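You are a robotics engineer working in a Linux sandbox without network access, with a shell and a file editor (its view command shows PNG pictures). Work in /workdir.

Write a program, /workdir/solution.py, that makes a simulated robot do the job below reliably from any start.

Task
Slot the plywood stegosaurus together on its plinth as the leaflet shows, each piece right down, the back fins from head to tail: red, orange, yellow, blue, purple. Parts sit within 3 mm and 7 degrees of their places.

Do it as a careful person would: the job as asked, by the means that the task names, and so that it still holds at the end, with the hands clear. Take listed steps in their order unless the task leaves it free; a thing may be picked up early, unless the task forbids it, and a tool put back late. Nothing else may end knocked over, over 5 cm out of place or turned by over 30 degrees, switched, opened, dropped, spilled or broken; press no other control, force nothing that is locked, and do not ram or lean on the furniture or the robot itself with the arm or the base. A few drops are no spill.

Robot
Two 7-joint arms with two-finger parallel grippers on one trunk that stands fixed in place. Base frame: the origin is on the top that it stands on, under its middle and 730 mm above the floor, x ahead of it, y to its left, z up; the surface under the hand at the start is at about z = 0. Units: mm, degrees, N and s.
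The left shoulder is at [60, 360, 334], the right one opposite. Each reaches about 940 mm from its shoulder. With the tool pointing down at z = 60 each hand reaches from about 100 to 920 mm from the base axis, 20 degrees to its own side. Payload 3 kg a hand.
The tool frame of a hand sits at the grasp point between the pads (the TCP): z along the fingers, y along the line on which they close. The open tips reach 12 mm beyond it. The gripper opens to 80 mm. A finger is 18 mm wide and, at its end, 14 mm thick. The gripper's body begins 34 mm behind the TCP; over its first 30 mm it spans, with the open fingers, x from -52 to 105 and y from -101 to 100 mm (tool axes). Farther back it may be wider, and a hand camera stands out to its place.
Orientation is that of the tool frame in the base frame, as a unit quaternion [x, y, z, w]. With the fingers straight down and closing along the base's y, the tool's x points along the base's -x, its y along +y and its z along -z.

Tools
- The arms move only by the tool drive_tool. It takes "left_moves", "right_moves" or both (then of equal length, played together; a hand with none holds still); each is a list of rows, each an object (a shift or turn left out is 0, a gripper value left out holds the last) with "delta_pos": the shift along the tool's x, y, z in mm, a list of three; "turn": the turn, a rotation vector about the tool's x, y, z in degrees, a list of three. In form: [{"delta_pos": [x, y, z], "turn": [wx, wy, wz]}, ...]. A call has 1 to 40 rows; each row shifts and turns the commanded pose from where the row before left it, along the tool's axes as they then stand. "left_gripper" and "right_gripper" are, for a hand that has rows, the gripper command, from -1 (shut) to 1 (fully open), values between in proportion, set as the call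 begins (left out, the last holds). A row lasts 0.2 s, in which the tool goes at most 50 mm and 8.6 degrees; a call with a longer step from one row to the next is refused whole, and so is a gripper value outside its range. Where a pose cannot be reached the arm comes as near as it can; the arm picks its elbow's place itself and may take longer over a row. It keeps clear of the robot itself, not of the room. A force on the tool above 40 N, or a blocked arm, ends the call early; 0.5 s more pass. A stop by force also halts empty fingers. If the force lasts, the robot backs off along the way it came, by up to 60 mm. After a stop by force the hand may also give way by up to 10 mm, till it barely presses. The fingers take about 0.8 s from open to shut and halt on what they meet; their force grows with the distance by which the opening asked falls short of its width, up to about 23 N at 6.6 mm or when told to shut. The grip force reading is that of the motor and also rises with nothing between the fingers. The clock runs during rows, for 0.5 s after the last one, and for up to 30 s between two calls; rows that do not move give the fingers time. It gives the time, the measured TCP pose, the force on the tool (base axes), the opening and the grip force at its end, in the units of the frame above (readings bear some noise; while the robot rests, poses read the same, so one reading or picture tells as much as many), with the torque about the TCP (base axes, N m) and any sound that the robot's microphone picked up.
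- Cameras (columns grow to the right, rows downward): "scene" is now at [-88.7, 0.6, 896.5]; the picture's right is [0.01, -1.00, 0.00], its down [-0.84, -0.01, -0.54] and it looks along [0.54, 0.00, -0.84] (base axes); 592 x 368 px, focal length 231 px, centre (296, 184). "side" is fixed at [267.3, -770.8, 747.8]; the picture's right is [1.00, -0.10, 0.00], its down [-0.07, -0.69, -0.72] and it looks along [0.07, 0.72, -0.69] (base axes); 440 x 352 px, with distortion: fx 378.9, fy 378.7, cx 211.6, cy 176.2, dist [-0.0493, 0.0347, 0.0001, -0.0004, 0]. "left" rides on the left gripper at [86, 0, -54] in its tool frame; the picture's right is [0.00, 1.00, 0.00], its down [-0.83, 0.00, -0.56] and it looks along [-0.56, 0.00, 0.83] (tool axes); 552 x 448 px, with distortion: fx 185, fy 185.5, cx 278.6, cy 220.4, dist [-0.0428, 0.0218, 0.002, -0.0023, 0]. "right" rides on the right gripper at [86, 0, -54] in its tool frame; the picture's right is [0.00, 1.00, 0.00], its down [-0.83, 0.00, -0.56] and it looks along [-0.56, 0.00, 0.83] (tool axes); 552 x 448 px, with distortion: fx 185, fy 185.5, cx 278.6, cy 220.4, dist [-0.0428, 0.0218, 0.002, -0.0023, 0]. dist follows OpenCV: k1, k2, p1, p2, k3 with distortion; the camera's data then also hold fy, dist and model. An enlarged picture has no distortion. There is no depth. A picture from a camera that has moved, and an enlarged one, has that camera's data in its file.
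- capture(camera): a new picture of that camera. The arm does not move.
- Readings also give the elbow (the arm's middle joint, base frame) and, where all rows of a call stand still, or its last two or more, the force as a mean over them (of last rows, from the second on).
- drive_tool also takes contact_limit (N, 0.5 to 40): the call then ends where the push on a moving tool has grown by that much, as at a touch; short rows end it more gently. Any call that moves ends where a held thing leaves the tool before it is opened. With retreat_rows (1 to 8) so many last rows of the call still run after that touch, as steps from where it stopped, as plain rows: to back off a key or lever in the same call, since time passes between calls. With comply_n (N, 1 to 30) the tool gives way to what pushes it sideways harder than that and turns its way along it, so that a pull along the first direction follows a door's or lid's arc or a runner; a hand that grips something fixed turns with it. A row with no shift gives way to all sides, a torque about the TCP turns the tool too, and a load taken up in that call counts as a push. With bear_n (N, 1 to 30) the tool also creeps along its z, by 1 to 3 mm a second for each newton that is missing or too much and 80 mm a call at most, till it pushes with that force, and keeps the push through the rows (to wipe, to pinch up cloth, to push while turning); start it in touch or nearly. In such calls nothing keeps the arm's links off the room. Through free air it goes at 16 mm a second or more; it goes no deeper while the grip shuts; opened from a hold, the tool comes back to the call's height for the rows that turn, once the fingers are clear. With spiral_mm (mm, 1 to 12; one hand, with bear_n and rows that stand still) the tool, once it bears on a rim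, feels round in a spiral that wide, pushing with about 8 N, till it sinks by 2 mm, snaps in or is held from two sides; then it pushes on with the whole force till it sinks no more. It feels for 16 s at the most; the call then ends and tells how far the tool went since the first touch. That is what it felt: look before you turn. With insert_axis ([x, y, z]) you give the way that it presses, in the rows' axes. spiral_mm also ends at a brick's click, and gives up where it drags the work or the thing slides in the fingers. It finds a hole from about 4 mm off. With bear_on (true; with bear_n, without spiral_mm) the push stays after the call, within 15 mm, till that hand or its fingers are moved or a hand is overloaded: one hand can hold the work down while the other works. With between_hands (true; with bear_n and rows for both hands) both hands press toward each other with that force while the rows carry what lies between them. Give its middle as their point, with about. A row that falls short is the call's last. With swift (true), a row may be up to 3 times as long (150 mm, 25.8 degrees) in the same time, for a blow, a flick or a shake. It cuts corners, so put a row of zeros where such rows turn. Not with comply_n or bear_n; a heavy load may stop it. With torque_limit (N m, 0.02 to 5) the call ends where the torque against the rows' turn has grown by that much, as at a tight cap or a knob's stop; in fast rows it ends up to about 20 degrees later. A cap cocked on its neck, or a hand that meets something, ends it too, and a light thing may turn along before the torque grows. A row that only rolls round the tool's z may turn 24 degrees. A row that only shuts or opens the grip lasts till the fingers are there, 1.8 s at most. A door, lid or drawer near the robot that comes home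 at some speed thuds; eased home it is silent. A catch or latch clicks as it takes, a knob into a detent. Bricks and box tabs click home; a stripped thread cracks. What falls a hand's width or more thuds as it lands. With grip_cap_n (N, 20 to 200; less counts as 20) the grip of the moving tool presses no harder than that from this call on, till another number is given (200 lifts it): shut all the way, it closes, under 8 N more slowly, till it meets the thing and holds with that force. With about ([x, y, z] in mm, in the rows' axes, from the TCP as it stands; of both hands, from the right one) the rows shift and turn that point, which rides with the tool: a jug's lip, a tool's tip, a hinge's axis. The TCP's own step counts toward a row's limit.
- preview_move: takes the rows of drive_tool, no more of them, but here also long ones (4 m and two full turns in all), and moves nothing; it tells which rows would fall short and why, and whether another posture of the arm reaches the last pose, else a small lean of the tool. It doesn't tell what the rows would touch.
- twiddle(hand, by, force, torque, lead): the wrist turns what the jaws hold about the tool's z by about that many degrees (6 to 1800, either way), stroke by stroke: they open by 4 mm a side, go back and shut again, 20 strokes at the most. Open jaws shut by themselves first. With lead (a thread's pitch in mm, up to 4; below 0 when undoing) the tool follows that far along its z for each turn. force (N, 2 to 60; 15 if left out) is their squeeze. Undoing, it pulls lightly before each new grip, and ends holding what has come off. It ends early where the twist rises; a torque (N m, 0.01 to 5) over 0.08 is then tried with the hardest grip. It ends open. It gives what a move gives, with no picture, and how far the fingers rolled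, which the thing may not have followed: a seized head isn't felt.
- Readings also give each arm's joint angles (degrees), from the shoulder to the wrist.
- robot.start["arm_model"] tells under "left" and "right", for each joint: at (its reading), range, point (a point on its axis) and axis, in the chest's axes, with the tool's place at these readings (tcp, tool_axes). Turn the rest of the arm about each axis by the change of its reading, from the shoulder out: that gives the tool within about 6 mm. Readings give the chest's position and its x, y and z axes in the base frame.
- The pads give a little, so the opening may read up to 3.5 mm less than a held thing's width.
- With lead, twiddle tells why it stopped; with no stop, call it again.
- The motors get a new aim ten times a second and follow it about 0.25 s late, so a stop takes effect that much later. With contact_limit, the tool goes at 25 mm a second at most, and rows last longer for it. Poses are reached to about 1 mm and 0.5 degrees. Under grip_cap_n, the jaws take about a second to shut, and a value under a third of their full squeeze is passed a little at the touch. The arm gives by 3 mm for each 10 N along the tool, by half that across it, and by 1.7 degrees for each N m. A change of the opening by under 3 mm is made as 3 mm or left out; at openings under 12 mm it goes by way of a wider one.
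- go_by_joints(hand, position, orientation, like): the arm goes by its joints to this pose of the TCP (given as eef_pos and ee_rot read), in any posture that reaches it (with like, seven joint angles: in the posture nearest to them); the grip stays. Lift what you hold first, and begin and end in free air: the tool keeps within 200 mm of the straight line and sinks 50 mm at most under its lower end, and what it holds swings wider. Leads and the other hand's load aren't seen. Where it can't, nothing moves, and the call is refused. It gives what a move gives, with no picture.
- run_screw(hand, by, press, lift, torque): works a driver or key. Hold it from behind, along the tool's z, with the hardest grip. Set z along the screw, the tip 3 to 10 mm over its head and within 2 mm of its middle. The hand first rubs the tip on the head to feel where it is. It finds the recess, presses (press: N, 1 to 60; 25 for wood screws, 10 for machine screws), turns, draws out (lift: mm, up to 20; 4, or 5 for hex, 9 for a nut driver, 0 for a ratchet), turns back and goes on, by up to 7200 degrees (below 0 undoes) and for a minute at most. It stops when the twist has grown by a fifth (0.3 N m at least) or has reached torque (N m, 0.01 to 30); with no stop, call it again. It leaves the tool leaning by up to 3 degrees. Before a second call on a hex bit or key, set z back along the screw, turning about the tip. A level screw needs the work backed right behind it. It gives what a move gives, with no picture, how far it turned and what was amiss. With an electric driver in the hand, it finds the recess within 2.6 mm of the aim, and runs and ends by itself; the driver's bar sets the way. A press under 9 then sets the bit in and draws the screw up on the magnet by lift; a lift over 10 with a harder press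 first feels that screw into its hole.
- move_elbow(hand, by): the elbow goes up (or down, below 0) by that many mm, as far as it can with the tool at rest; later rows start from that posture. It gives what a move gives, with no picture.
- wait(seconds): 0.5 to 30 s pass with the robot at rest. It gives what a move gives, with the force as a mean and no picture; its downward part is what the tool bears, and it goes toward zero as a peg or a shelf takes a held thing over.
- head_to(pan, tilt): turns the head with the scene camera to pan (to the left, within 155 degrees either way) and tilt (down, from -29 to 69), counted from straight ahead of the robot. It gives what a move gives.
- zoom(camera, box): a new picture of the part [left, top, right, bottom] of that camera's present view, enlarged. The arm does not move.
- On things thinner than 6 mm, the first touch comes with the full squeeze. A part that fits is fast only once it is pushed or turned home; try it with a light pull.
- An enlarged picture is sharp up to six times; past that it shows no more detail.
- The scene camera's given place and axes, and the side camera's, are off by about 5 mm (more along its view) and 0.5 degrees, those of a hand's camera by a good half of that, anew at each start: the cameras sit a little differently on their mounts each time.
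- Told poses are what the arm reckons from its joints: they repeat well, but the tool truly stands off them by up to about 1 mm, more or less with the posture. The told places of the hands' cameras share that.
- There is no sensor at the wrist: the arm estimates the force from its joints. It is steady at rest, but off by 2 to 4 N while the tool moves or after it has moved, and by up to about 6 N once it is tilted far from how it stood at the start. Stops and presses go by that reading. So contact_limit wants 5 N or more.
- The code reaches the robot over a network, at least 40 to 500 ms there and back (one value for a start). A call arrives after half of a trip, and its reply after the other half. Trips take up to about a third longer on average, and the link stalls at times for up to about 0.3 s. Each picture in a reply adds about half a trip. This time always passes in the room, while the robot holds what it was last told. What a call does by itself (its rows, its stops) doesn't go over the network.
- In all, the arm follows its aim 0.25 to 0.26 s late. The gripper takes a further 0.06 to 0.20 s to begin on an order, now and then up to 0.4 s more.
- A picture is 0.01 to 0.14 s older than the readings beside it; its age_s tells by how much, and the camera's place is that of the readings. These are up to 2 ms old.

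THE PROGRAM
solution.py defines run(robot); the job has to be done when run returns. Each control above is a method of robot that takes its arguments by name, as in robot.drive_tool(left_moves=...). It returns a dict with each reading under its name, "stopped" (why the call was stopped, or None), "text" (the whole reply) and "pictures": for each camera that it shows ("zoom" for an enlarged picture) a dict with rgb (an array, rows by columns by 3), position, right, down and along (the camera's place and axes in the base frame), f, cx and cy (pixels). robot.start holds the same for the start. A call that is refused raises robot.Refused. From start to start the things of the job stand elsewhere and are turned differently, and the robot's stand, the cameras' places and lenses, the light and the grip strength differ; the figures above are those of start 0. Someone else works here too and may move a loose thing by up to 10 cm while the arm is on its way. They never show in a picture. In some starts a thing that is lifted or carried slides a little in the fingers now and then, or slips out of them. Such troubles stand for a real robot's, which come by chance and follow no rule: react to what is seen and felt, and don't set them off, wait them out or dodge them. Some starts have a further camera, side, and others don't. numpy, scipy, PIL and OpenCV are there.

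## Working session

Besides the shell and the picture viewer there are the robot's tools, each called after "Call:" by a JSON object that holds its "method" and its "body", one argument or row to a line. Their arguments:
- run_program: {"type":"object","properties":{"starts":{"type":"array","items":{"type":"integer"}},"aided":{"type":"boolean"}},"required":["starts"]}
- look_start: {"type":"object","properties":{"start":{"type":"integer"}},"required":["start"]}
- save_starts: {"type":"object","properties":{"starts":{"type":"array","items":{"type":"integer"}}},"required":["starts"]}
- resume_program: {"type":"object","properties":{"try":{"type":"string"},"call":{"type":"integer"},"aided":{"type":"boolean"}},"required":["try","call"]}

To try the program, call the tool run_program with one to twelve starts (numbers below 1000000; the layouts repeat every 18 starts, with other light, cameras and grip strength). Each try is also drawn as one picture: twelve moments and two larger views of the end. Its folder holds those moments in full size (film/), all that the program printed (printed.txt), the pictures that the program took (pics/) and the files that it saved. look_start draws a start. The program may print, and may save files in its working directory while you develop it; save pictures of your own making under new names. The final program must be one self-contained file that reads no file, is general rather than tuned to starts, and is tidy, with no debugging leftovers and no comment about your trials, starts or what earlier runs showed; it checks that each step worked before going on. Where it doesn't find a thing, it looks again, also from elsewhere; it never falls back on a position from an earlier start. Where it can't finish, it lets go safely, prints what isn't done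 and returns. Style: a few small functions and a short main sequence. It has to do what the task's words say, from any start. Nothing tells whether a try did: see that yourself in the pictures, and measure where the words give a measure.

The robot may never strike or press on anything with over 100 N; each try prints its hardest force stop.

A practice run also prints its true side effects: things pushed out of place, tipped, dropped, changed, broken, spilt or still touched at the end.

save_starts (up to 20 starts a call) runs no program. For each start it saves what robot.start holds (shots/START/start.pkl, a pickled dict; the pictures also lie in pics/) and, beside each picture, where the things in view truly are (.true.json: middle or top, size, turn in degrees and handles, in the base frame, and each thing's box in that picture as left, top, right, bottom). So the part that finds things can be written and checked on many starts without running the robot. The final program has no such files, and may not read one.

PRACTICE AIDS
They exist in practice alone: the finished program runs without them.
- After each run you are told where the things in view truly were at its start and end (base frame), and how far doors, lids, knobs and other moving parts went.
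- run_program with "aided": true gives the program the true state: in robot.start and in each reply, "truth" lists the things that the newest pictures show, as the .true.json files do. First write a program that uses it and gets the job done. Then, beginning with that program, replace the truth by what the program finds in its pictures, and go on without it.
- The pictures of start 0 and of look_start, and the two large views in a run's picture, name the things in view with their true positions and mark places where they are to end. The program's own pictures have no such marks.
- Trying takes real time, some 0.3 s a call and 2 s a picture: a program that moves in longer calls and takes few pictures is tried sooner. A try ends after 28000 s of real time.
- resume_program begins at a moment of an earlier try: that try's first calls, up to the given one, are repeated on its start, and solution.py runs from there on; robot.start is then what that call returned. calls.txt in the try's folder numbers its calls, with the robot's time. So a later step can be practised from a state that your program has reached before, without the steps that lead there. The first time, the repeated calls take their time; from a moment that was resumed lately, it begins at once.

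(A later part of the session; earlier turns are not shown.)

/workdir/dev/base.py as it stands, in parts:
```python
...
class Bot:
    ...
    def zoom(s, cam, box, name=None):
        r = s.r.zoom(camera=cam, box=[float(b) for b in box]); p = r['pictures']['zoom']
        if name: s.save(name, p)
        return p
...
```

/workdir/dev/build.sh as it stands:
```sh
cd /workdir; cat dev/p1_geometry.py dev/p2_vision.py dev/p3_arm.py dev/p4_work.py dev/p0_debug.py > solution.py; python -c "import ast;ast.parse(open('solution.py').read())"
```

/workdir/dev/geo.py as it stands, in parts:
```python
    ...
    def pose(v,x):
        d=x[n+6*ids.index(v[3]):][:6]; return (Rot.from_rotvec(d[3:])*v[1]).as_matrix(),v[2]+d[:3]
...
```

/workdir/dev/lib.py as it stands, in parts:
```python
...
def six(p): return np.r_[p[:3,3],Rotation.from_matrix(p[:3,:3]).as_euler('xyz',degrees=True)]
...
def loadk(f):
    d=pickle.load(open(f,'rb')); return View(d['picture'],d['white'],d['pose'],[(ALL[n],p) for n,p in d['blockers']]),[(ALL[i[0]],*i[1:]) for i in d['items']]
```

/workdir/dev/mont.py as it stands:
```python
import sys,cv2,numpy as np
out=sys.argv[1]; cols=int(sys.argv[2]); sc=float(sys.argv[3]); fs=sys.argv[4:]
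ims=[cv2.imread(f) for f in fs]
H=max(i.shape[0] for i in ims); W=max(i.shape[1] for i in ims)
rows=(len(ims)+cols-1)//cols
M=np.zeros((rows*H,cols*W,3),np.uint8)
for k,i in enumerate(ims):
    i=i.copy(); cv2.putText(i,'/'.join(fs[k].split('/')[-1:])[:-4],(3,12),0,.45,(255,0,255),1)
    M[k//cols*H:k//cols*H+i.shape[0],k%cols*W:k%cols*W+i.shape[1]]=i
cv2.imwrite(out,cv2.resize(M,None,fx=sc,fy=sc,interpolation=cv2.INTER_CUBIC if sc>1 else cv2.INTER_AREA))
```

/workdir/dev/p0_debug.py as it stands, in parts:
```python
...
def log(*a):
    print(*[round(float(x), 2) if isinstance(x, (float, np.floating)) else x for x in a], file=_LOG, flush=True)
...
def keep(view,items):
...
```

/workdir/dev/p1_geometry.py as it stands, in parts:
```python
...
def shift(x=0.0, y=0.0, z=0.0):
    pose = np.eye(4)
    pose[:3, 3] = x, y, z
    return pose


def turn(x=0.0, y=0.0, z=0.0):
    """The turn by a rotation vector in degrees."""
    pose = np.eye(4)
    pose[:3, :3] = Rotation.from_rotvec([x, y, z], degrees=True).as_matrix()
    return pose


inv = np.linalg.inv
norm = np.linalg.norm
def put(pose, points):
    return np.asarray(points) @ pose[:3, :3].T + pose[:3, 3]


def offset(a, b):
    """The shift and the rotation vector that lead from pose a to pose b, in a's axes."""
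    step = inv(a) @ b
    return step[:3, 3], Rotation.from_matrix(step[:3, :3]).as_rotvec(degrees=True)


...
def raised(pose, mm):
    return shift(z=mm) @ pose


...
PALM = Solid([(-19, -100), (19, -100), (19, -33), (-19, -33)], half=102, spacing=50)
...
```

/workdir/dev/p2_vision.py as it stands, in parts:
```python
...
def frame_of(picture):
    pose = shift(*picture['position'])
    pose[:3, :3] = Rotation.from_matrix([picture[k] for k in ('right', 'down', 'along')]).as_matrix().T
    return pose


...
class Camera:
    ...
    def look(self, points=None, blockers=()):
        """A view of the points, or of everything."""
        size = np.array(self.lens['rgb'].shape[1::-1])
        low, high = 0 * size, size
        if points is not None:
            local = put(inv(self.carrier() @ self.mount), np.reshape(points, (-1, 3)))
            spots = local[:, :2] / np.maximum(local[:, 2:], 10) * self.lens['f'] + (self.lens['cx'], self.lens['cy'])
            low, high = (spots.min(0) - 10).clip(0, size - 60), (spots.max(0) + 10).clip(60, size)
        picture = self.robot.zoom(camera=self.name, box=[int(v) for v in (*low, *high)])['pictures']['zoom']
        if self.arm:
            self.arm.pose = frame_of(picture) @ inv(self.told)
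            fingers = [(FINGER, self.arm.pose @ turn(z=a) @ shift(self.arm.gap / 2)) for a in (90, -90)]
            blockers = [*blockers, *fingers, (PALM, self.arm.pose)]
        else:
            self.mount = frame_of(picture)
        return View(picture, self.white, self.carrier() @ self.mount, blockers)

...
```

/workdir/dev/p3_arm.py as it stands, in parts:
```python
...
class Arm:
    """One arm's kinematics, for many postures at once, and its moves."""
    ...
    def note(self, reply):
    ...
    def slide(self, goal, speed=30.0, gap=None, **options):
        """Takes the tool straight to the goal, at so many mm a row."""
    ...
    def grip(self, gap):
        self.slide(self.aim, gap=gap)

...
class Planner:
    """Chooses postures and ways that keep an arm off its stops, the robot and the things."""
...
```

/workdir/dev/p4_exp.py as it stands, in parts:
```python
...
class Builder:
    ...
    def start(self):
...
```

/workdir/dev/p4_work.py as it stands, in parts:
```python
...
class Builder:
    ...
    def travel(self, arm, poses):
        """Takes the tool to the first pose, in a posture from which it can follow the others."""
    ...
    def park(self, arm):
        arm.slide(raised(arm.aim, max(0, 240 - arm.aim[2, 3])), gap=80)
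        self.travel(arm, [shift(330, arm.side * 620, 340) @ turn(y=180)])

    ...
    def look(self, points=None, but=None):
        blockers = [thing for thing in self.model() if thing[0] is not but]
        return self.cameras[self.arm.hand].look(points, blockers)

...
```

View /workdir/pics/m.png

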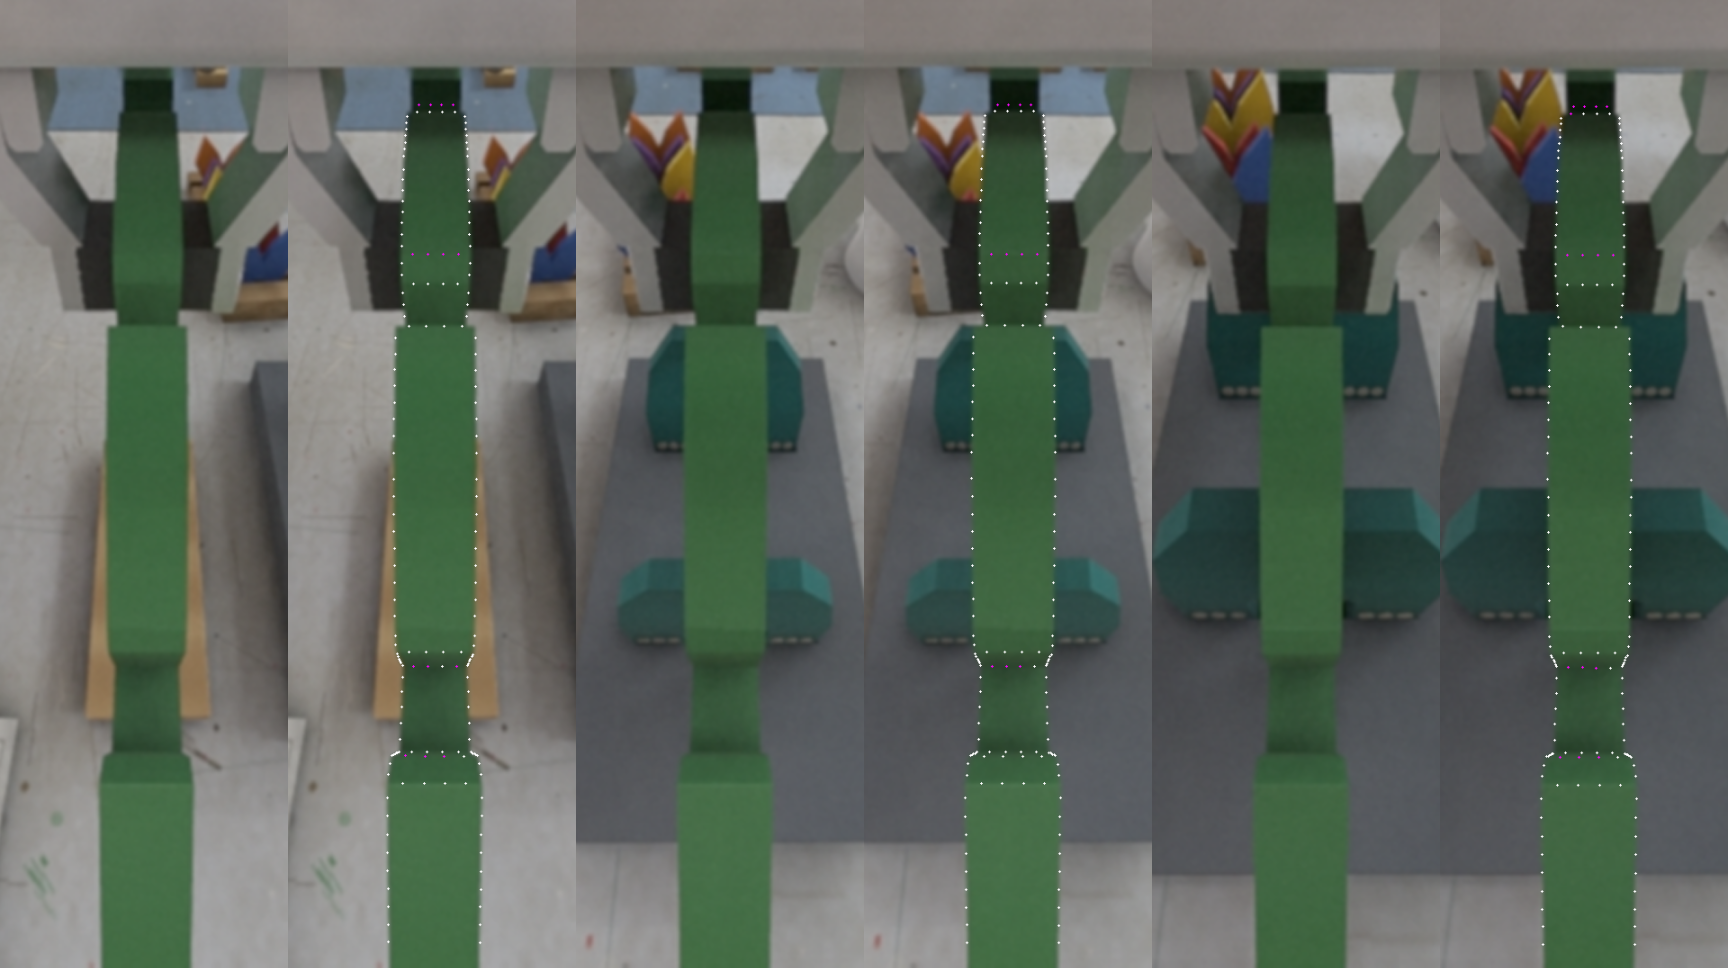

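```bash
cd /workdir && cat > dev/t_x.py <<'EOF'
exec(open('/workdir/dev/lib.py').read())
for k in range(25,30):
    view,items=loadk(f'runs/012_start3/k{k:03d}.pkl'); solid,pose=items[0][:2]
    palm=[p for s,p in view.blockers if s is PALM][0]
    print(k,'tool',six(palm),'item',six(pose),'cam',view.pose[:3,3])
EOF
python dev/t_x.py; python - <<'EOF'
import pickle
d=pickle.load(open('/workdir/shots/3/start.pkl','rb'))
print({k:v for k,v in d.items() if k not in('pictures','arm_model','text','truth')})
EOF
```

```text
25 tool [ 239.7   -96.32  185.66 -179.86    0.24   89.71] item [239.64 -97.83 122.68  -0.11  -0.3  -90.36] cam [240.32 -10.27 239.79]
26 tool [ 239.77  -96.33  185.76 -179.86    0.24   89.69] item [239.54 -99.2   -0.28  -0.06  -0.1  -90.17] cam [240.42 -10.27 239.89]
27 tool [ 240.09  -96.02  138.35 -179.88    0.24   89.75] item [240.09 -97.34  75.35  -0.08  -0.19 -90.31] cam [240.62  -9.97 192.49]
28 tool [ 240.09  -96.03  138.26 -179.89    0.24   89.75] item [239.6  -99.56  -0.47   0.08  -0.15 -90.2 ] cam [240.62  -9.97 192.39]
29 tool [ 240.03  -96.02  208.55 -179.9     0.24   89.77] item [239.83 -99.32  75.05  -0.03  -0.19 -90.31] cam [240.52  -9.97 262.69]
{'stopped': None, 'clock': 0.0, 'left_eef_pos': [556.3, -62.7, 339.3], 'left_ee_rot': [0.0, 1.0, 0.0, 0.0], 'left_wrist_force': [0.0, 0.0, 0.0], 'left_ft_torque': [0.0, 0.0, 0.0], 'left_finger_gap': 80.0, 'left_gripper_force': 0.0, 'left_joint angles': [36.9, 18.0, 4.1, 93.3, -1.4, 68.7, 41.2], 'left_elbow': [196.9, 249.9, 608.8], 'right_eef_pos': [367.1, -457.0, 262.2], 'right_ee_rot': [0.001, 1.0, 0.0, 0.0], 'right_wrist_force': [0.0, 0.0, 0.0], 'right_ft_torque': [0.0, 0.0, 0.0], 'right_finger_gap': 80.0, 'right_gripper_force': 0.2, 'right_joint angles': [4.9, -39.1, -23.9, 163.2, -18.2, 54.7, -3.3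], 'right_elbow': [-77.0, -405.1, 626.9], 'chest position': [-0.1, -0.1, 333.9], 'chest axes': [[1.0, 0.0, 0.0], [0.0, 1.0, 0.0], [0.0, 0.0, 1.0]], 'head pan, tilt': [-16.5, 68.0]}
```

```bash
cd /workdir && cat > dev/p4_exp.py <<'EOF'

def run(robot):
    arms = {h: Arm(robot, h) for h in ('left', 'right')}
    pl = Planner(arms)
    arm = arms['right']
    def show(tag):
        z = robot.zoom(camera='right', box=[200, 100, 400, 300]); c = robot.capture(camera='right')
        log(tag, six(arm.pose), 'zoom', six(inv(arm.pose) @ frame_of(z['pictures']['zoom'])), 'cap', six(inv(arm.pose) @ frame_of(c['pictures']['right'])), [k for k in z if 'eef' in k])
    log(six(inv(arm.pose) @ frame_of(robot.start['pictures']['right'])))
    show('start')
    for h in arms.values():
        h.slide(raised(h.aim, 80))
    for p in (shift(330, -450, 340) @ turn(y=180), shift(330, -450, 340) @ turn(z=90) @ turn(y=180), shift(330, -450, 340) @ turn(z=-90) @ turn(y=180), shift(290, -150, 200) @ turn(z=-90) @ turn(y=180), shift(290, -150, 200) @ turn(y=180), shift(290, -150, 200) @ turn(y=220)):
        arm.slide(p); show('p'); arm.note(robot.wait(seconds=1)); show('w')
EOF
cat dev/p1_geometry.py dev/p2_vision.py dev/p3_arm.py dev/p4_exp.py dev/p0_debug.py > solution.py
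```

```text
(no output)
```

Call:
{"method": "run_program", "body": {
  "starts": [1],
  "aided": true
}}

```text
start 1: the program ran to its end; ended at 40 s after 40 calls; force stops 0; side effects: none; picture: runs/016_start1/film.png
truly, at the start (base frame, mm): leg piece middle [209.0, 182.0, 62.0], turned 16.0 degrees; leg piece middle [224.0, 128.0, 62.0], turned 16.0 degrees; stegosaurus body middle [436.0, -38.0, 57.0], turned -87.0 degrees; red back fin middle [347.0, -336.0, 38.0], turned -26.0 degrees; orange back fin middle [288.0, -455.0, 42.0], turned -26.0 degrees; yellow back fin middle [327.0, -376.0, 46.0], turned -26.0 degrees; blue back fin middle [366.0, -297.0, 44.0], turned -26.0 degrees; purple back fin middle [308.0, -415.0, 40.0], turned -26.0 degrees; body rack middle [436.0, -35.0, 12.0], turned 3.0 degrees; stegosaurus leaflet middle [607.0, 206.0, 133.0], turned -90.0 degrees; fin rack middle [327.0, -376.0, 12.0], turned -116.0 degrees; slate plinth middle [290.0, -50.0, 15.0], turned -90.0 degrees
truly, at the end (base frame, mm): leg piece middle [209.0, 182.0, 62.0], turned 16.0 degrees; leg piece middle [224.0, 128.0, 62.0], turned 16.0 degrees; stegosaurus body middle [436.0, -38.0, 57.0], turned -87.0 degrees; red back fin middle [347.0, -336.0, 38.0], turned -26.0 degrees; orange back fin middle [288.0, -455.0, 42.0], turned -26.0 degrees; yellow back fin middle [327.0, -376.0, 46.0], turned -26.0 degrees; blue back fin middle [366.0, -297.0, 44.0], turned -26.0 degrees; purple back fin middle [308.0, -415.0, 40.0], turned -26.0 degrees; slate plinth middle [290.0, -50.0, 15.0], turned -90.0 degrees; body rack middle [436.0, -35.0, 12.0], turned 3.0 degrees; fin rack middle [327.0, -376.0, 12.0], turned -116.0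 degrees; stegosaurus leaflet middle [607.0, 206.0, 133.0], turned -90.0 degrees; leg rack middle [216.0, 155.0, 12.0], turned -74.0 degrees
```

```bash
cd /workdir && cat runs/016_start1/log.txt
```

```text
[ 86.11   1.21 -54.33 -34.32   0.02  89.95]
start [ 430.5  -357.6   329.4   179.89   -0.11 -180.  ] zoom [ 86.11   1.21 -54.43 -34.32   0.01  89.96] cap [ 86.11   1.21 -54.43 -34.34   0.02  89.95] []
p [ 329.5  -449.7   340.2   179.77    0.    180.  ] zoom [ 85.5    1.22 -54.1  -34.25  -0.03  89.96] cap [ 85.7    1.22 -54.3  -34.23  -0.08  89.94] []
w [ 329.8  -449.7   340.    179.89   -0.11 -180.  ] zoom [ 86.11   1.11 -54.33 -34.34   0.05  89.94] cap [ 86.11   1.21 -54.33 -34.34   0.05  89.94] []
p [ 330.   -450.1   340.   -180.      0.16  -89.84] zoom [ 84.85  -0.16 -54.44 -34.26  -0.05  90.02] cap [ 84.85  -0.06 -54.44 -34.25  -0.05  90.09] []
w [ 330.   -450.2   340.    180.      0.16  -90.  ] zoom [ 84.75  -0.3  -54.44 -34.25  -0.05  89.95] cap [ 84.75  -0.3  -54.44 -34.25  -0.05  89.95] []
p [ 330.4  -450.    340.   -179.84    0.16   90.16] zoom [ 87.65   0.2  -54.25 -34.21   0.02  90.  ] cap [ 87.65   0.2  -54.25 -34.21   0.02  89.99] []
w [ 330.4  -450.    340.   -179.84    0.16   90.16] zoom [ 87.65   0.2  -54.25 -34.22   0.01  89.96] cap [ 87.65   0.2  -54.25 -34.22   0.02  89.96] []
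p [ 289.2  -150.3   198.9  -179.84    0.     90.  ] zoom [ 87.6    0.55 -54.6  -34.03   0.18  89.93] cap [ 87.5    1.15 -54.3  -34.12   0.19  89.93] []
w [ 290.4 -150.4  199.2 -180.     0.    90. ] zoom [ 87.6    0.1  -54.   -34.12   0.02  89.93] cap [ 87.6    0.1  -54.   -34.12   0.02  89.93] []
p [ 290.1  -150.    199.2  -179.89   -0.11 -179.89] zoom [ 86.21   1.26 -54.13 -34.28   0.11  90.11] cap [ 86.21   1.36 -54.23 -34.29   0.11  90.18] []
w [ 290.2  -150.1   199.2  -179.89   -0.11  179.89] zoom [ 86.31   1.12 -54.23 -34.29   0.11  89.97] cap [ 86.31   1.12 -54.23 -34.29   0.11  89.97] []
p [ 290.8  -150.5   199.4  -179.96  -39.88 -179.77] zoom [ 86.17   1.29 -54.02 -34.31   0.16  89.97] cap [ 86.32   1.39 -53.89 -34.35   0.16  89.97] []
w [ 290.5  -150.3   199.4  -179.96  -39.77 -179.77] zoom [ 86.07   1.09 -54.18 -34.27   0.16  89.98] cap [ 86.07   1.09 -54.18 -34.27   0.16  89.97] []
```

```bash
cd /workdir && python - <<'EOF'
s=open('dev/p2_vision.py').read()
s=s.replace('''        low, high = 0 * size, size
''','''        low, high = 0 * size, size
        if self.arm:
            self.arm.note(self.robot.wait(seconds=0.5))
''')
s=s.replace('''            self.arm.pose = frame_of(picture) @ inv(self.told)
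''','''            self.arm.pose[:3, :3] = (frame_of(picture) @ inv(self.told))[:3, :3]
''')
open('dev/p2_vision.py','w').write(s)
s=open('dev/p4_work.py').read()
s=s[:s.index('def run(robot)')]+'''
def rows_to(arm, goal, n):
    moved, turned = offset(arm.aim, goal)
    return [{'delta_pos': (turn(*(-turned * i / n))[:3, :3] @ moved / n).tolist(), 'turn': (turned / n).tolist()} for i in range(n)]

def run(robot):
    b = Builder(robot); b.start()
    L, R = b.arms['left'], b.arms['right']
    b.arm = R
    # right hand: z toward +y and down 45, closing along x
    def tool(p, z, x):
        z = np.array(z, float) / norm(z); x = np.array(x, float); x -= z * (x @ z); x /= norm(x)
        T = shift(*p); T[:3, :3] = np.c_[x, np.cross(z, x), z]; return T
    c = np.array([330, -40, 300.])
    T1 = tool(c, (0, 1, -1), (0, -1, -1))
    b.travel(R, [T1]); R.grip(40)
    b.arm = L
    for k, (d, g) in enumerate([(shift(-220, 0, -120) @ turn(y=60), 0), (shift(-130, 170, -60) @ turn(x=70)@turn(y=20) @ turn(z=-90), 0)]):
        try:
            b.travel(L, [T1 @ d]); v = b.look(put(T1, [(x, y, z) for x in (-60, 110) for y in (-110, 110) for z in (-200, 20)])); keep(v, [])
            pickle.dump((R.pose, R.gap), open(f'r{k}.pkl', 'wb'))
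        except Trouble as t: log(t)
    for flip in (0, 180):
        T2 = T1 @ shift(-35, 0, 4) @ turn(y=90) @ turn(z=90 + flip)
        try:
            b.travel(L, [T2 @ shift(z=-120), T2 @ shift(z=-60)]); L.grip(22)
        except Trouble as t: log(t); continue
        r = robot.preview_move(left_moves=rows_to(L, T2 @ shift(z=20), 28)); log({k: v for k, v in r.items() if k != 'pictures'})
        L.slide(T2, speed=5, contact_limit=8); log('at', np.concatenate(offset(T2, L.pose)), L.stopped, L.force)
        keep(b.look(), []); keep(b.scene.look([c - 200, c + 200]), [])
        L.slide(T2 @ shift(z=-120))
    b.park(L)
    for p in ([250, 337, 84], [145, 149, 84]):
        for f in (0, 180):
            G = shift(*p) @ turn(z=12 + f) @ turn(y=180)
            b.travel(R, [raised(G, 200), raised(G, 100), G])
            r = robot.preview_move(right_moves=rows_to(R, G, 20)); log(p, f, r['text'])
'''
open('dev/p4_exp.py','w').write(s)
EOF
cat dev/p1_geometry.py dev/p2_vision.py dev/p3_arm.py dev/p4_exp.py dev/p0_debug.py > solution.py
```

```text
(no output)
```

Call:
{"method": "run_program", "body": {
  "starts": [0],
  "aided": true
}}

```text
start 0: the program crashed; ended at 90 s after 71 calls; force stops 0; side effects: none; picture: runs/017_start0/film.png
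truly, at the start (base frame, mm): leg piece middle [231.0, 245.0, 62.0], turned 16.0 degrees; leg piece middle [246.0, 191.0, 62.0], turned 16.0 degrees; stegosaurus body middle [426.0, 14.0, 57.0], turned -83.0 degrees; red back fin middle [321.0, -295.0, 38.0], turned 17.0 degrees; orange back fin middle [359.0, -421.0, 42.0], turned 17.0 degrees; yellow back fin middle [333.0, -337.0, 46.0], turned 17.0 degrees; blue back fin middle [308.0, -252.0, 44.0], turned 17.0 degrees; purple back fin middle [346.0, -379.0, 40.0], turned 17.0 degrees; stegosaurus leaflet middle [597.0, 265.0, 133.0], turned -94.0 degrees; fin rack middle [333.0, -337.0, 12.0], turned -73.0 degrees; body rack middle [426.0, 16.0, 12.0], turned 7.0 degrees
truly, at the end (base frame, mm): leg piece middle [231.0, 245.0, 62.0], turned 16.0 degrees; leg piece middle [246.0, 191.0, 62.0], turned 16.0 degrees; stegosaurus body middle [426.0, 14.0, 57.0], turned -83.0 degrees; red back fin middle [321.0, -295.0, 38.0], turned 17.0 degrees; orange back fin middle [359.0, -421.0, 42.0], turned 17.0 degrees; yellow back fin middle [333.0, -337.0, 46.0], turned 17.0 degrees; blue back fin middle [308.0, -252.0, 44.0], turned 17.0 degrees; purple back fin middle [346.0, -379.0, 40.0], turned 17.0 degrees; leg rack middle [238.0, 218.0, 12.0], turned -74.0 degrees; stegosaurus leaflet middle [597.0, 265.0, 133.0], turned -94.0 degrees; body rack middle [426.0, 16.0, 12.0], turned 7.0 degrees; slate plinth middle [290.0, -50.0, 15.0], turned -90.0 degrees
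Traceback (most recent call last):
  File "solution.py", line 516, in swing
    self.note(self.robot.go_by_joints(
              ~~~~~~~~~~~~~~~~~~~~~~~^
Refused: it found no way there; nothing moved

During handling of the above exception, another exception occurred:

Traceback (most recent call last):
  File "solution.py", line 929, in run
    b.travel(R, [raised(G, 200), raised(G, 100), G])
    ~~~~~~~~^^^^^^^^^^^^^^^^^^^^^^^^^^^^^^^^^^^^^^^^
  File "solution.py", line 660, in travel
    arm.swing(way[np.searchsorted(gone, part * gone[-1] - 1e-9)])
    ~~~~~~~~~^^^^^^^^^^^^^^^^^^^^^^^^^^^^^^^^^^^^^^^^^^^^^^^^^^^^
  File "solution.py", line 520, in swing
    raise Trouble(f'the {self.hand} arm cannot go that way ({refusal})')
<run_path>.Trouble: the right arm cannot go that way (it found no way there; nothing moved)
```

```bash
cd /workdir && cat runs/017_start0/log.txt | cut -c1-900; cat runs/017_start0/printed.txt | tail -5;  python dev/mont.py pics/m.png 3 1.1 runs/017_start0/k*.jpg
```

```text
travel left [330. 620. 340.] cost 0.0 route 0.0 [-41.94 -31.18  -1.83 148.05  -1.06  63.12 -43.02]
calibrated left True [ 2.22 -0.95 -3.22  0.    0.07 -0.16]
travel right [ 330. -620.  340.] cost 0.0 route 0.0 [-41.99 -31.18  -1.76 148.05  -1.02  63.12 -43.04]
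calibrated right True [-0.5   1.81  3.89  0.01  0.11  0.23]
travel right [330. -40. 300.] cost 0.0 route 0.0 [  21.04  -31.26   22.08  159.68   77.07   43.27 -104.3 ]
travel left [330.    30.71 540.42] cost 0.0 route 0.0 [-21.4  -47.24  40.85 117.52  43.8   96.2  106.83]
      (k1)
travel left [160.     9.5  434.35] cost 121.15 route 0.0 [  49.22  -50.13   42.27  151.24  -34.02   63.14 -125.6 ]
the left arm cannot go that way (it found no way there; nothing moved)
travel left [330.    72.43 406.77] cost 0.0 route 0.0 [ 35.77 -43.94   0.12 156.96  49.63  48.89   7.96]
{'stopped': None, 'text': 'every row is in reach', 'every row is in reach': '', 'truth': [{'name': 'leg piece', 'centre': [231.0, 245.0, 62.0], 'size': [80.0, 9.0, 99.0], 'yaw': 16.0, 'tilt': 0, 'foot_top_z': [12.0, 111.0]}, {'name': 'leg piece', 'centre': [246.0, 191.0, 62.0], 'size': [80.0, 9.0, 99.0], 'yaw': 16.0, 'tilt': 0, 'foot_top_z': [12.0, 111.0]}, {'name': 'stegosaurus body', 'centre': [426.0, 14.0, 57.0], 'size': [335.0, 9.0, 90.0], 'yaw': -83.0, 'tilt': 0, 'foot_top_z': [12.0, 102.0]}, {'name': 'red back fin', 'centre': [321.0, -295.0, 38.0], 'size': [53.0, 9.0, 51.0], 'yaw': 17.0, 'tilt': 0, 'foot_top_z': [12.0, 63.0]}, {'name': 'orange back fin', 'centre': [359.0, -421.0, 42.0], 'size': [65.0, 9.0, 60.0], 'yaw': 17.0, 'tilt': 0, 'foot_top_z': [12.0, 72.0]}, {'name': 'yellow back fin', 'centre': [333.0, -337.0, 46.0], 'size': [76.0, 9.0, 68.0], 'yaw': 17.0, 'tilt': 0, 'foot_
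at [ 0.3  -0.04  0.49  0.03  0.04  0.11] None [0.7 2.3 2.6]
      (k2)
      (k3)
travel left [330.    72.43 406.77] cost 0.0 route 0.0 [  35.47  -43.9     0.36  156.91   49.83   49.04 -172.18]
{'stopped': None, 'text': 'every row is in reach', 'every row is in reach': '', 'truth': [{'name': 'leg piece', 'centre': [231.0, 245.0, 62.0], 'size': [80.0, 9.0, 99.0], 'yaw': 16.0, 'tilt': 0, 'foot_top_z': [12.0, 111.0]}, {'name': 'leg piece', 'centre': [246.0, 191.0, 62.0], 'size': [80.0, 9.0, 99.0], 'yaw': 16.0, 'tilt': 0, 'foot_top_z': [12.0, 111.0]}, {'name': 'stegosaurus body', 'centre': [426.0, 14.0, 57.0], 'size': [335.0, 9.0, 90.0], 'yaw': -83.0, 'tilt': 0, 'foot_top_z': [12.0, 102.0]}, {'name': 'red back fin', 'centre': [321.0, -295.0, 38.0], 'size': [53.0, 9.0, 51.0], 'yaw': 17.0, 'tilt': 0, 'foot_top_z': [12.0, 63.0]}, {'name': 'orange back fin', 'centre': [359.0, -421.0, 42.0], 'size': [65.0, 9.0, 60.0], 'yaw': 17.0, 'tilt': 0, 'foot_top_z': [12.0, 72.0]}, {'name': 'yellow back fin', 'centre': [333.0, -337.0, 46.0], 'size': [76.0, 9.0, 68.0], 'yaw': 17.0, 'tilt': 0, 'foot_
at [ 0.   -0.24  0.21 -0.03 -0.04  0.11] None [1.8 1.1 1.8]
      (k4)
      (k5)
travel left [330. 620. 340.] cost 0.0 route 0.0 [-41.94 -31.18  -1.83 148.05  -1.06  63.12 -43.02]
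travel right [250. 337. 284.] cost 10.99 route 0.0 [ 61.56  35.46  18.23  76.23 -11.14  70.05  68.43]
    arm.swing(way[np.searchsorted(gone, part * gone[-1] - 1e-9)])
    ~~~~~~~~~^^^^^^^^^^^^^^^^^^^^^^^^^^^^^^^^^^^^^^^^^^^^^^^^^^^^
  File "solution.py", line 520, in swing
    raise Trouble(f'the {self.hand} arm cannot go that way ({refusal})')
<run_path>.Trouble: the right arm cannot go that way (it found no way there; nothing moved)
```

```bash
cd /workdir && cat dev/build.sh && wc -l dev/p*.py && cat dev/p1_geometry.py
```

```text
cd /workdir; cat dev/p1_geometry.py dev/p2_vision.py dev/p3_arm.py dev/p4_work.py dev/p0_debug.py > solution.py; python -c "import ast;ast.parse(open('solution.py').read())"
   25 dev/p0_debug.py
  167 dev/p1_geometry.py
  244 dev/p2_vision.py
  175 dev/p3_arm.py
  344 dev/p4_exp.py
  293 dev/p4_v1.py
  321 dev/p4_work.py
   10 dev/pm.py
 1579 total
"""Slots the plywood stegosaurus together: legs, body, then the fins from head to tail.

Every piece is a flat outline 9 mm thick. Its pose is found by laying that outline over
the pictures, in the rack, in the fingers and on the model. Poses are 4 x 4 matrices.
"""
import cv2
import numpy as np
from scipy.spatial.transform import Rotation


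class Trouble(Exception):
    """A step did not work out."""


# ---------------------------------------------------------------- poses

def shift(x=0.0, y=0.0, z=0.0):
    pose = np.eye(4)
    pose[:3, 3] = x, y, z
    return pose


def turn(x=0.0, y=0.0, z=0.0):
    """The turn by a rotation vector in degrees."""
    pose = np.eye(4)
    pose[:3, :3] = Rotation.from_rotvec([x, y, z], degrees=True).as_matrix()
    return pose


inv = np.linalg.inv
norm = np.linalg.norm


def put(pose, points):
    return np.asarray(points) @ pose[:3, :3].T + pose[:3, 3]


def offset(a, b):
    """The shift and the rotation vector that lead from pose a to pose b, in a's axes."""
    step = inv(a) @ b
    return step[:3, 3], Rotation.from_matrix(step[:3, :3]).as_rotvec(degrees=True)


def near(a, b, mm, degrees):
    moved, turned = offset(a, b)
    return norm(moved) < mm and norm(turned) < degrees


def yaw_of(pose):
    return np.degrees(np.arctan2(pose[1, 0], pose[0, 0]))


def raised(pose, mm):
    return shift(z=mm) @ pose


# ---------------------------------------------------------------- shapes

class Solid:
    """A counter-clockwise outline in x and z, drawn out to y = -half and y = half."""

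    def __init__(self, outline, half=4.5, colour=None, spacing=1.5, grooves=()):
        self.outline = np.array(outline, float)
        self.half, self.colour = half, colour
        self.sides = np.roll(self.outline, -1, 0) - self.outline
        x, z = self.outline.T
        self.corners = np.array([np.c_[x, np.full(len(x), y), z] for y in (-half, half)])
        self.normals = np.c_[self.sides[:, 1], 0 * x, -self.sides[:, 0]] / norm(self.sides, axis=1)[:, None]
        self.height = z.max()
        self.middle = np.array([0, 0, self.height / 2])
        self.radius = norm(self.corners - self.middle, axis=2).max()
        self.samples = np.concatenate([sample_edge(*edge, spacing) for edge in self._edges(grooves)])
        self.patches = np.array(list(self._patches()))

    def _edges(self, grooves):
        """Each edge as its two ends and the normals of the two faces that meet in it."""
        for i, normal in enumerate(self.normals):
            for rim, y in zip(self.corners, (-1, 1)):
                yield rim[i], rim[(i + 1) % len(rim)], normal, (0, y, 0)
            yield *self.corners[:, i], normal, self.normals[i - 1]
        for rim in np.array(grooves, float):
            for a, b in zip(rim, np.roll(rim, -1, 0)):
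                yield a, b, (0, 0, 1), np.cross((0, 0, 1), b - a) / norm(b - a)

    def _patches(self):
        """Bits of the surface, each as a point and its normal times its area."""
        contour = self.outline.astype(np.float32)
        cell = np.sqrt(cv2.contourArea(contour) / 50)
        low, high = self.outline.min(0) + cell / 2, self.outline.max(0)
        for x in np.arange(low[0], high[0], cell):
            for z in np.arange(low[1], high[1], cell):
                if cv2.pointPolygonTest(contour, (x, z), False) > 0:
                    yield from (((x, s * self.half, z), (0, s * cell ** 2, 0)) for s in (-1, 1))
        across = max(2, round(2 * self.half / cell))
        for (x, z), side, normal in zip(self.outline, self.sides, self.normals):
            count = round(norm(side) / cell)
            for t in (np.arange(count) + 0.5) / max(count, 1):
                for y in self.half * ((2 * np.arange(across) + 1) / across - 1):
                    yield (x + t * side[0], y, z + t * side[1]), normal * norm(side) * 2 * self.half / count / across

    def hides(self, points, eye):
        """Which of the points it hides from the eye, both in its own frame."""
        ray = eye - points
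        rise = np.where(abs(ray[:, 1:2]) < 1e-9, 1e-9, ray[:, 1:2])
        span = np.sort(([-self.half, self.half] - points[:, 1:2]) / rise, axis=1).clip(0, 1)
        flat = ray[:, None, ::2]
        to_corner = self.outline - points[:, None, ::2]
        scale = cross2(flat, self.sides) + 1e-12
        on_ray, on_side = cross2(to_corner, self.sides) / scale, cross2(to_corner, flat) / scale
        crossed = (on_side >= 0) & (on_side < 1) & (on_ray > span[:, :1])
        entered = (crossed & (on_ray < span[:, 1:])).any(1) | (crossed.sum(1) % 2 == 1)
        return entered & (span[:, 1] > span[:, 0])


def sample_edge(a, b, first, second, spacing):
    length = norm(b - a)
    count = max(2, round(length / spacing))
    along = (np.arange(count) + 0.75) / (count + 0.5)
    return [(a + t * (b - a), (b - a) / length, first, second) for t in along]


def cross2(a, b):
    return a[..., 0] * b[..., 1] - a[..., 1] * b[..., 0]


def mirrored(half):
    return half + [(-x, z) for x, z in half[::-1] if x]


def notch(x, bottom, mouth):
    """A 9.7 mm slot with an eased mouth, cut down from above or up from below."""
    s = np.sign(mouth - bottom)
    wall = [(6.85, mouth), (4.85, mouth - 3 * s), (4.85, bottom)]
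    return [(x + s * u, z) for u, z in mirrored(wall)]


def fin(colour, scale):
    lobe = [(scale * x, 14 + scale * z) for x, z in ((38.1, 22.4), (28, 53.7), (7.7, 33.4), (0, 17.9))]
    return Solid(notch(0, 14, 0) + mirrored([(19, 0), (20, 14)] + lobe), colour=colour)


FIN_SCALES = {'red': 0.7, 'orange': 0.86, 'yellow': 1.0, 'blue': 0.93, 'purple': 0.77}
BACK_SLOTS = [(-84, 49, 65), (-42, 68, 84), (0, 74, 90), (42, 68, 84), (84, 49, 65)]
BACK = [notch(*slot) for slot in BACK_SLOTS]
LEG = Solid(mirrored([(8, 50), (17, 38), (17, 0), (38.5, 0), (40, 1.5), (40, 50), (34, 80), (22, 99),
                      (6.85, 99), (4.85, 96), (4.85, 79)]), colour='teal')
BODY = Solid([(-165, 17), (-158, 9), (-105, 13), (-75, 0), *notch(-50, 20, 0), *notch(50, 20, 0), (75, 0),
              (105, 14), (140, 25), (170, 44), (135, 41), (108, 51), *BACK[4], (63, 77), *BACK[3], (21, 89),
              *BACK[2], (-21, 89), *BACK[1], (-63, 77), *BACK[0], (-108, 51), (-128, 37), (-160, 28)],
             colour='green', spacing=2)
PLINTH = Solid([(-120, 0), (120, 0), (120, 30), (-120, 30)], half=65, colour='slate', spacing=2.5,
               grooves=[[(x - 4.87, -40.5, 30), (x + 4.87, -40.5, 30), (x + 4.87, 40.5, 30), (x - 4.87, 40.5, 30)]
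                        for x in (-50, 50)])
PADS = Solid([(-9, -5.9), (9, -5.9), (9, 8.95), (-9, 8.95)], half=49.5, colour='slate', spacing=0.4)
PADS.samples = np.array([(p, along, *normals) for p, along, *normals in PADS.samples
                         if (42 < abs(p[1]) < 47.5 and p[0] * p[2] > 0) or (abs(along[2]) and -4.5 < p[2] < 7)])
FINGER = Solid([(0.3, -7), (8, -36), (30, -36), (30, -22), (16, -4), (16, 13), (0.3, 13)], half=10, spacing=50)
PALM = Solid([(-19, -100), (19, -100), (19, -33), (-19, -33)], half=102, spacing=50)

SOLIDS = {'front legs': LEG, 'hind legs': LEG, 'body': BODY, **{c: fin(c, k) for c, k in FIN_SCALES.items()}}
LEG_FLOOR = 16
BODY_FLOOR = LEG_FLOOR + 79 - 20
SEATS = {'front legs': shift(-50, 0, LEG_FLOOR) @ turn(z=90), 'hind legs': shift(50, 0, LEG_FLOOR) @ turn(z=90),
         'body': shift(z=BODY_FLOOR),
         **{c: shift(x, 0, BODY_FLOOR + z - 14) @ turn(z=90) for c, (x, z, _) in zip(FIN_SCALES, BACK_SLOTS)}}
RACK_FLOOR, RACK_TOP = 12, 24
```

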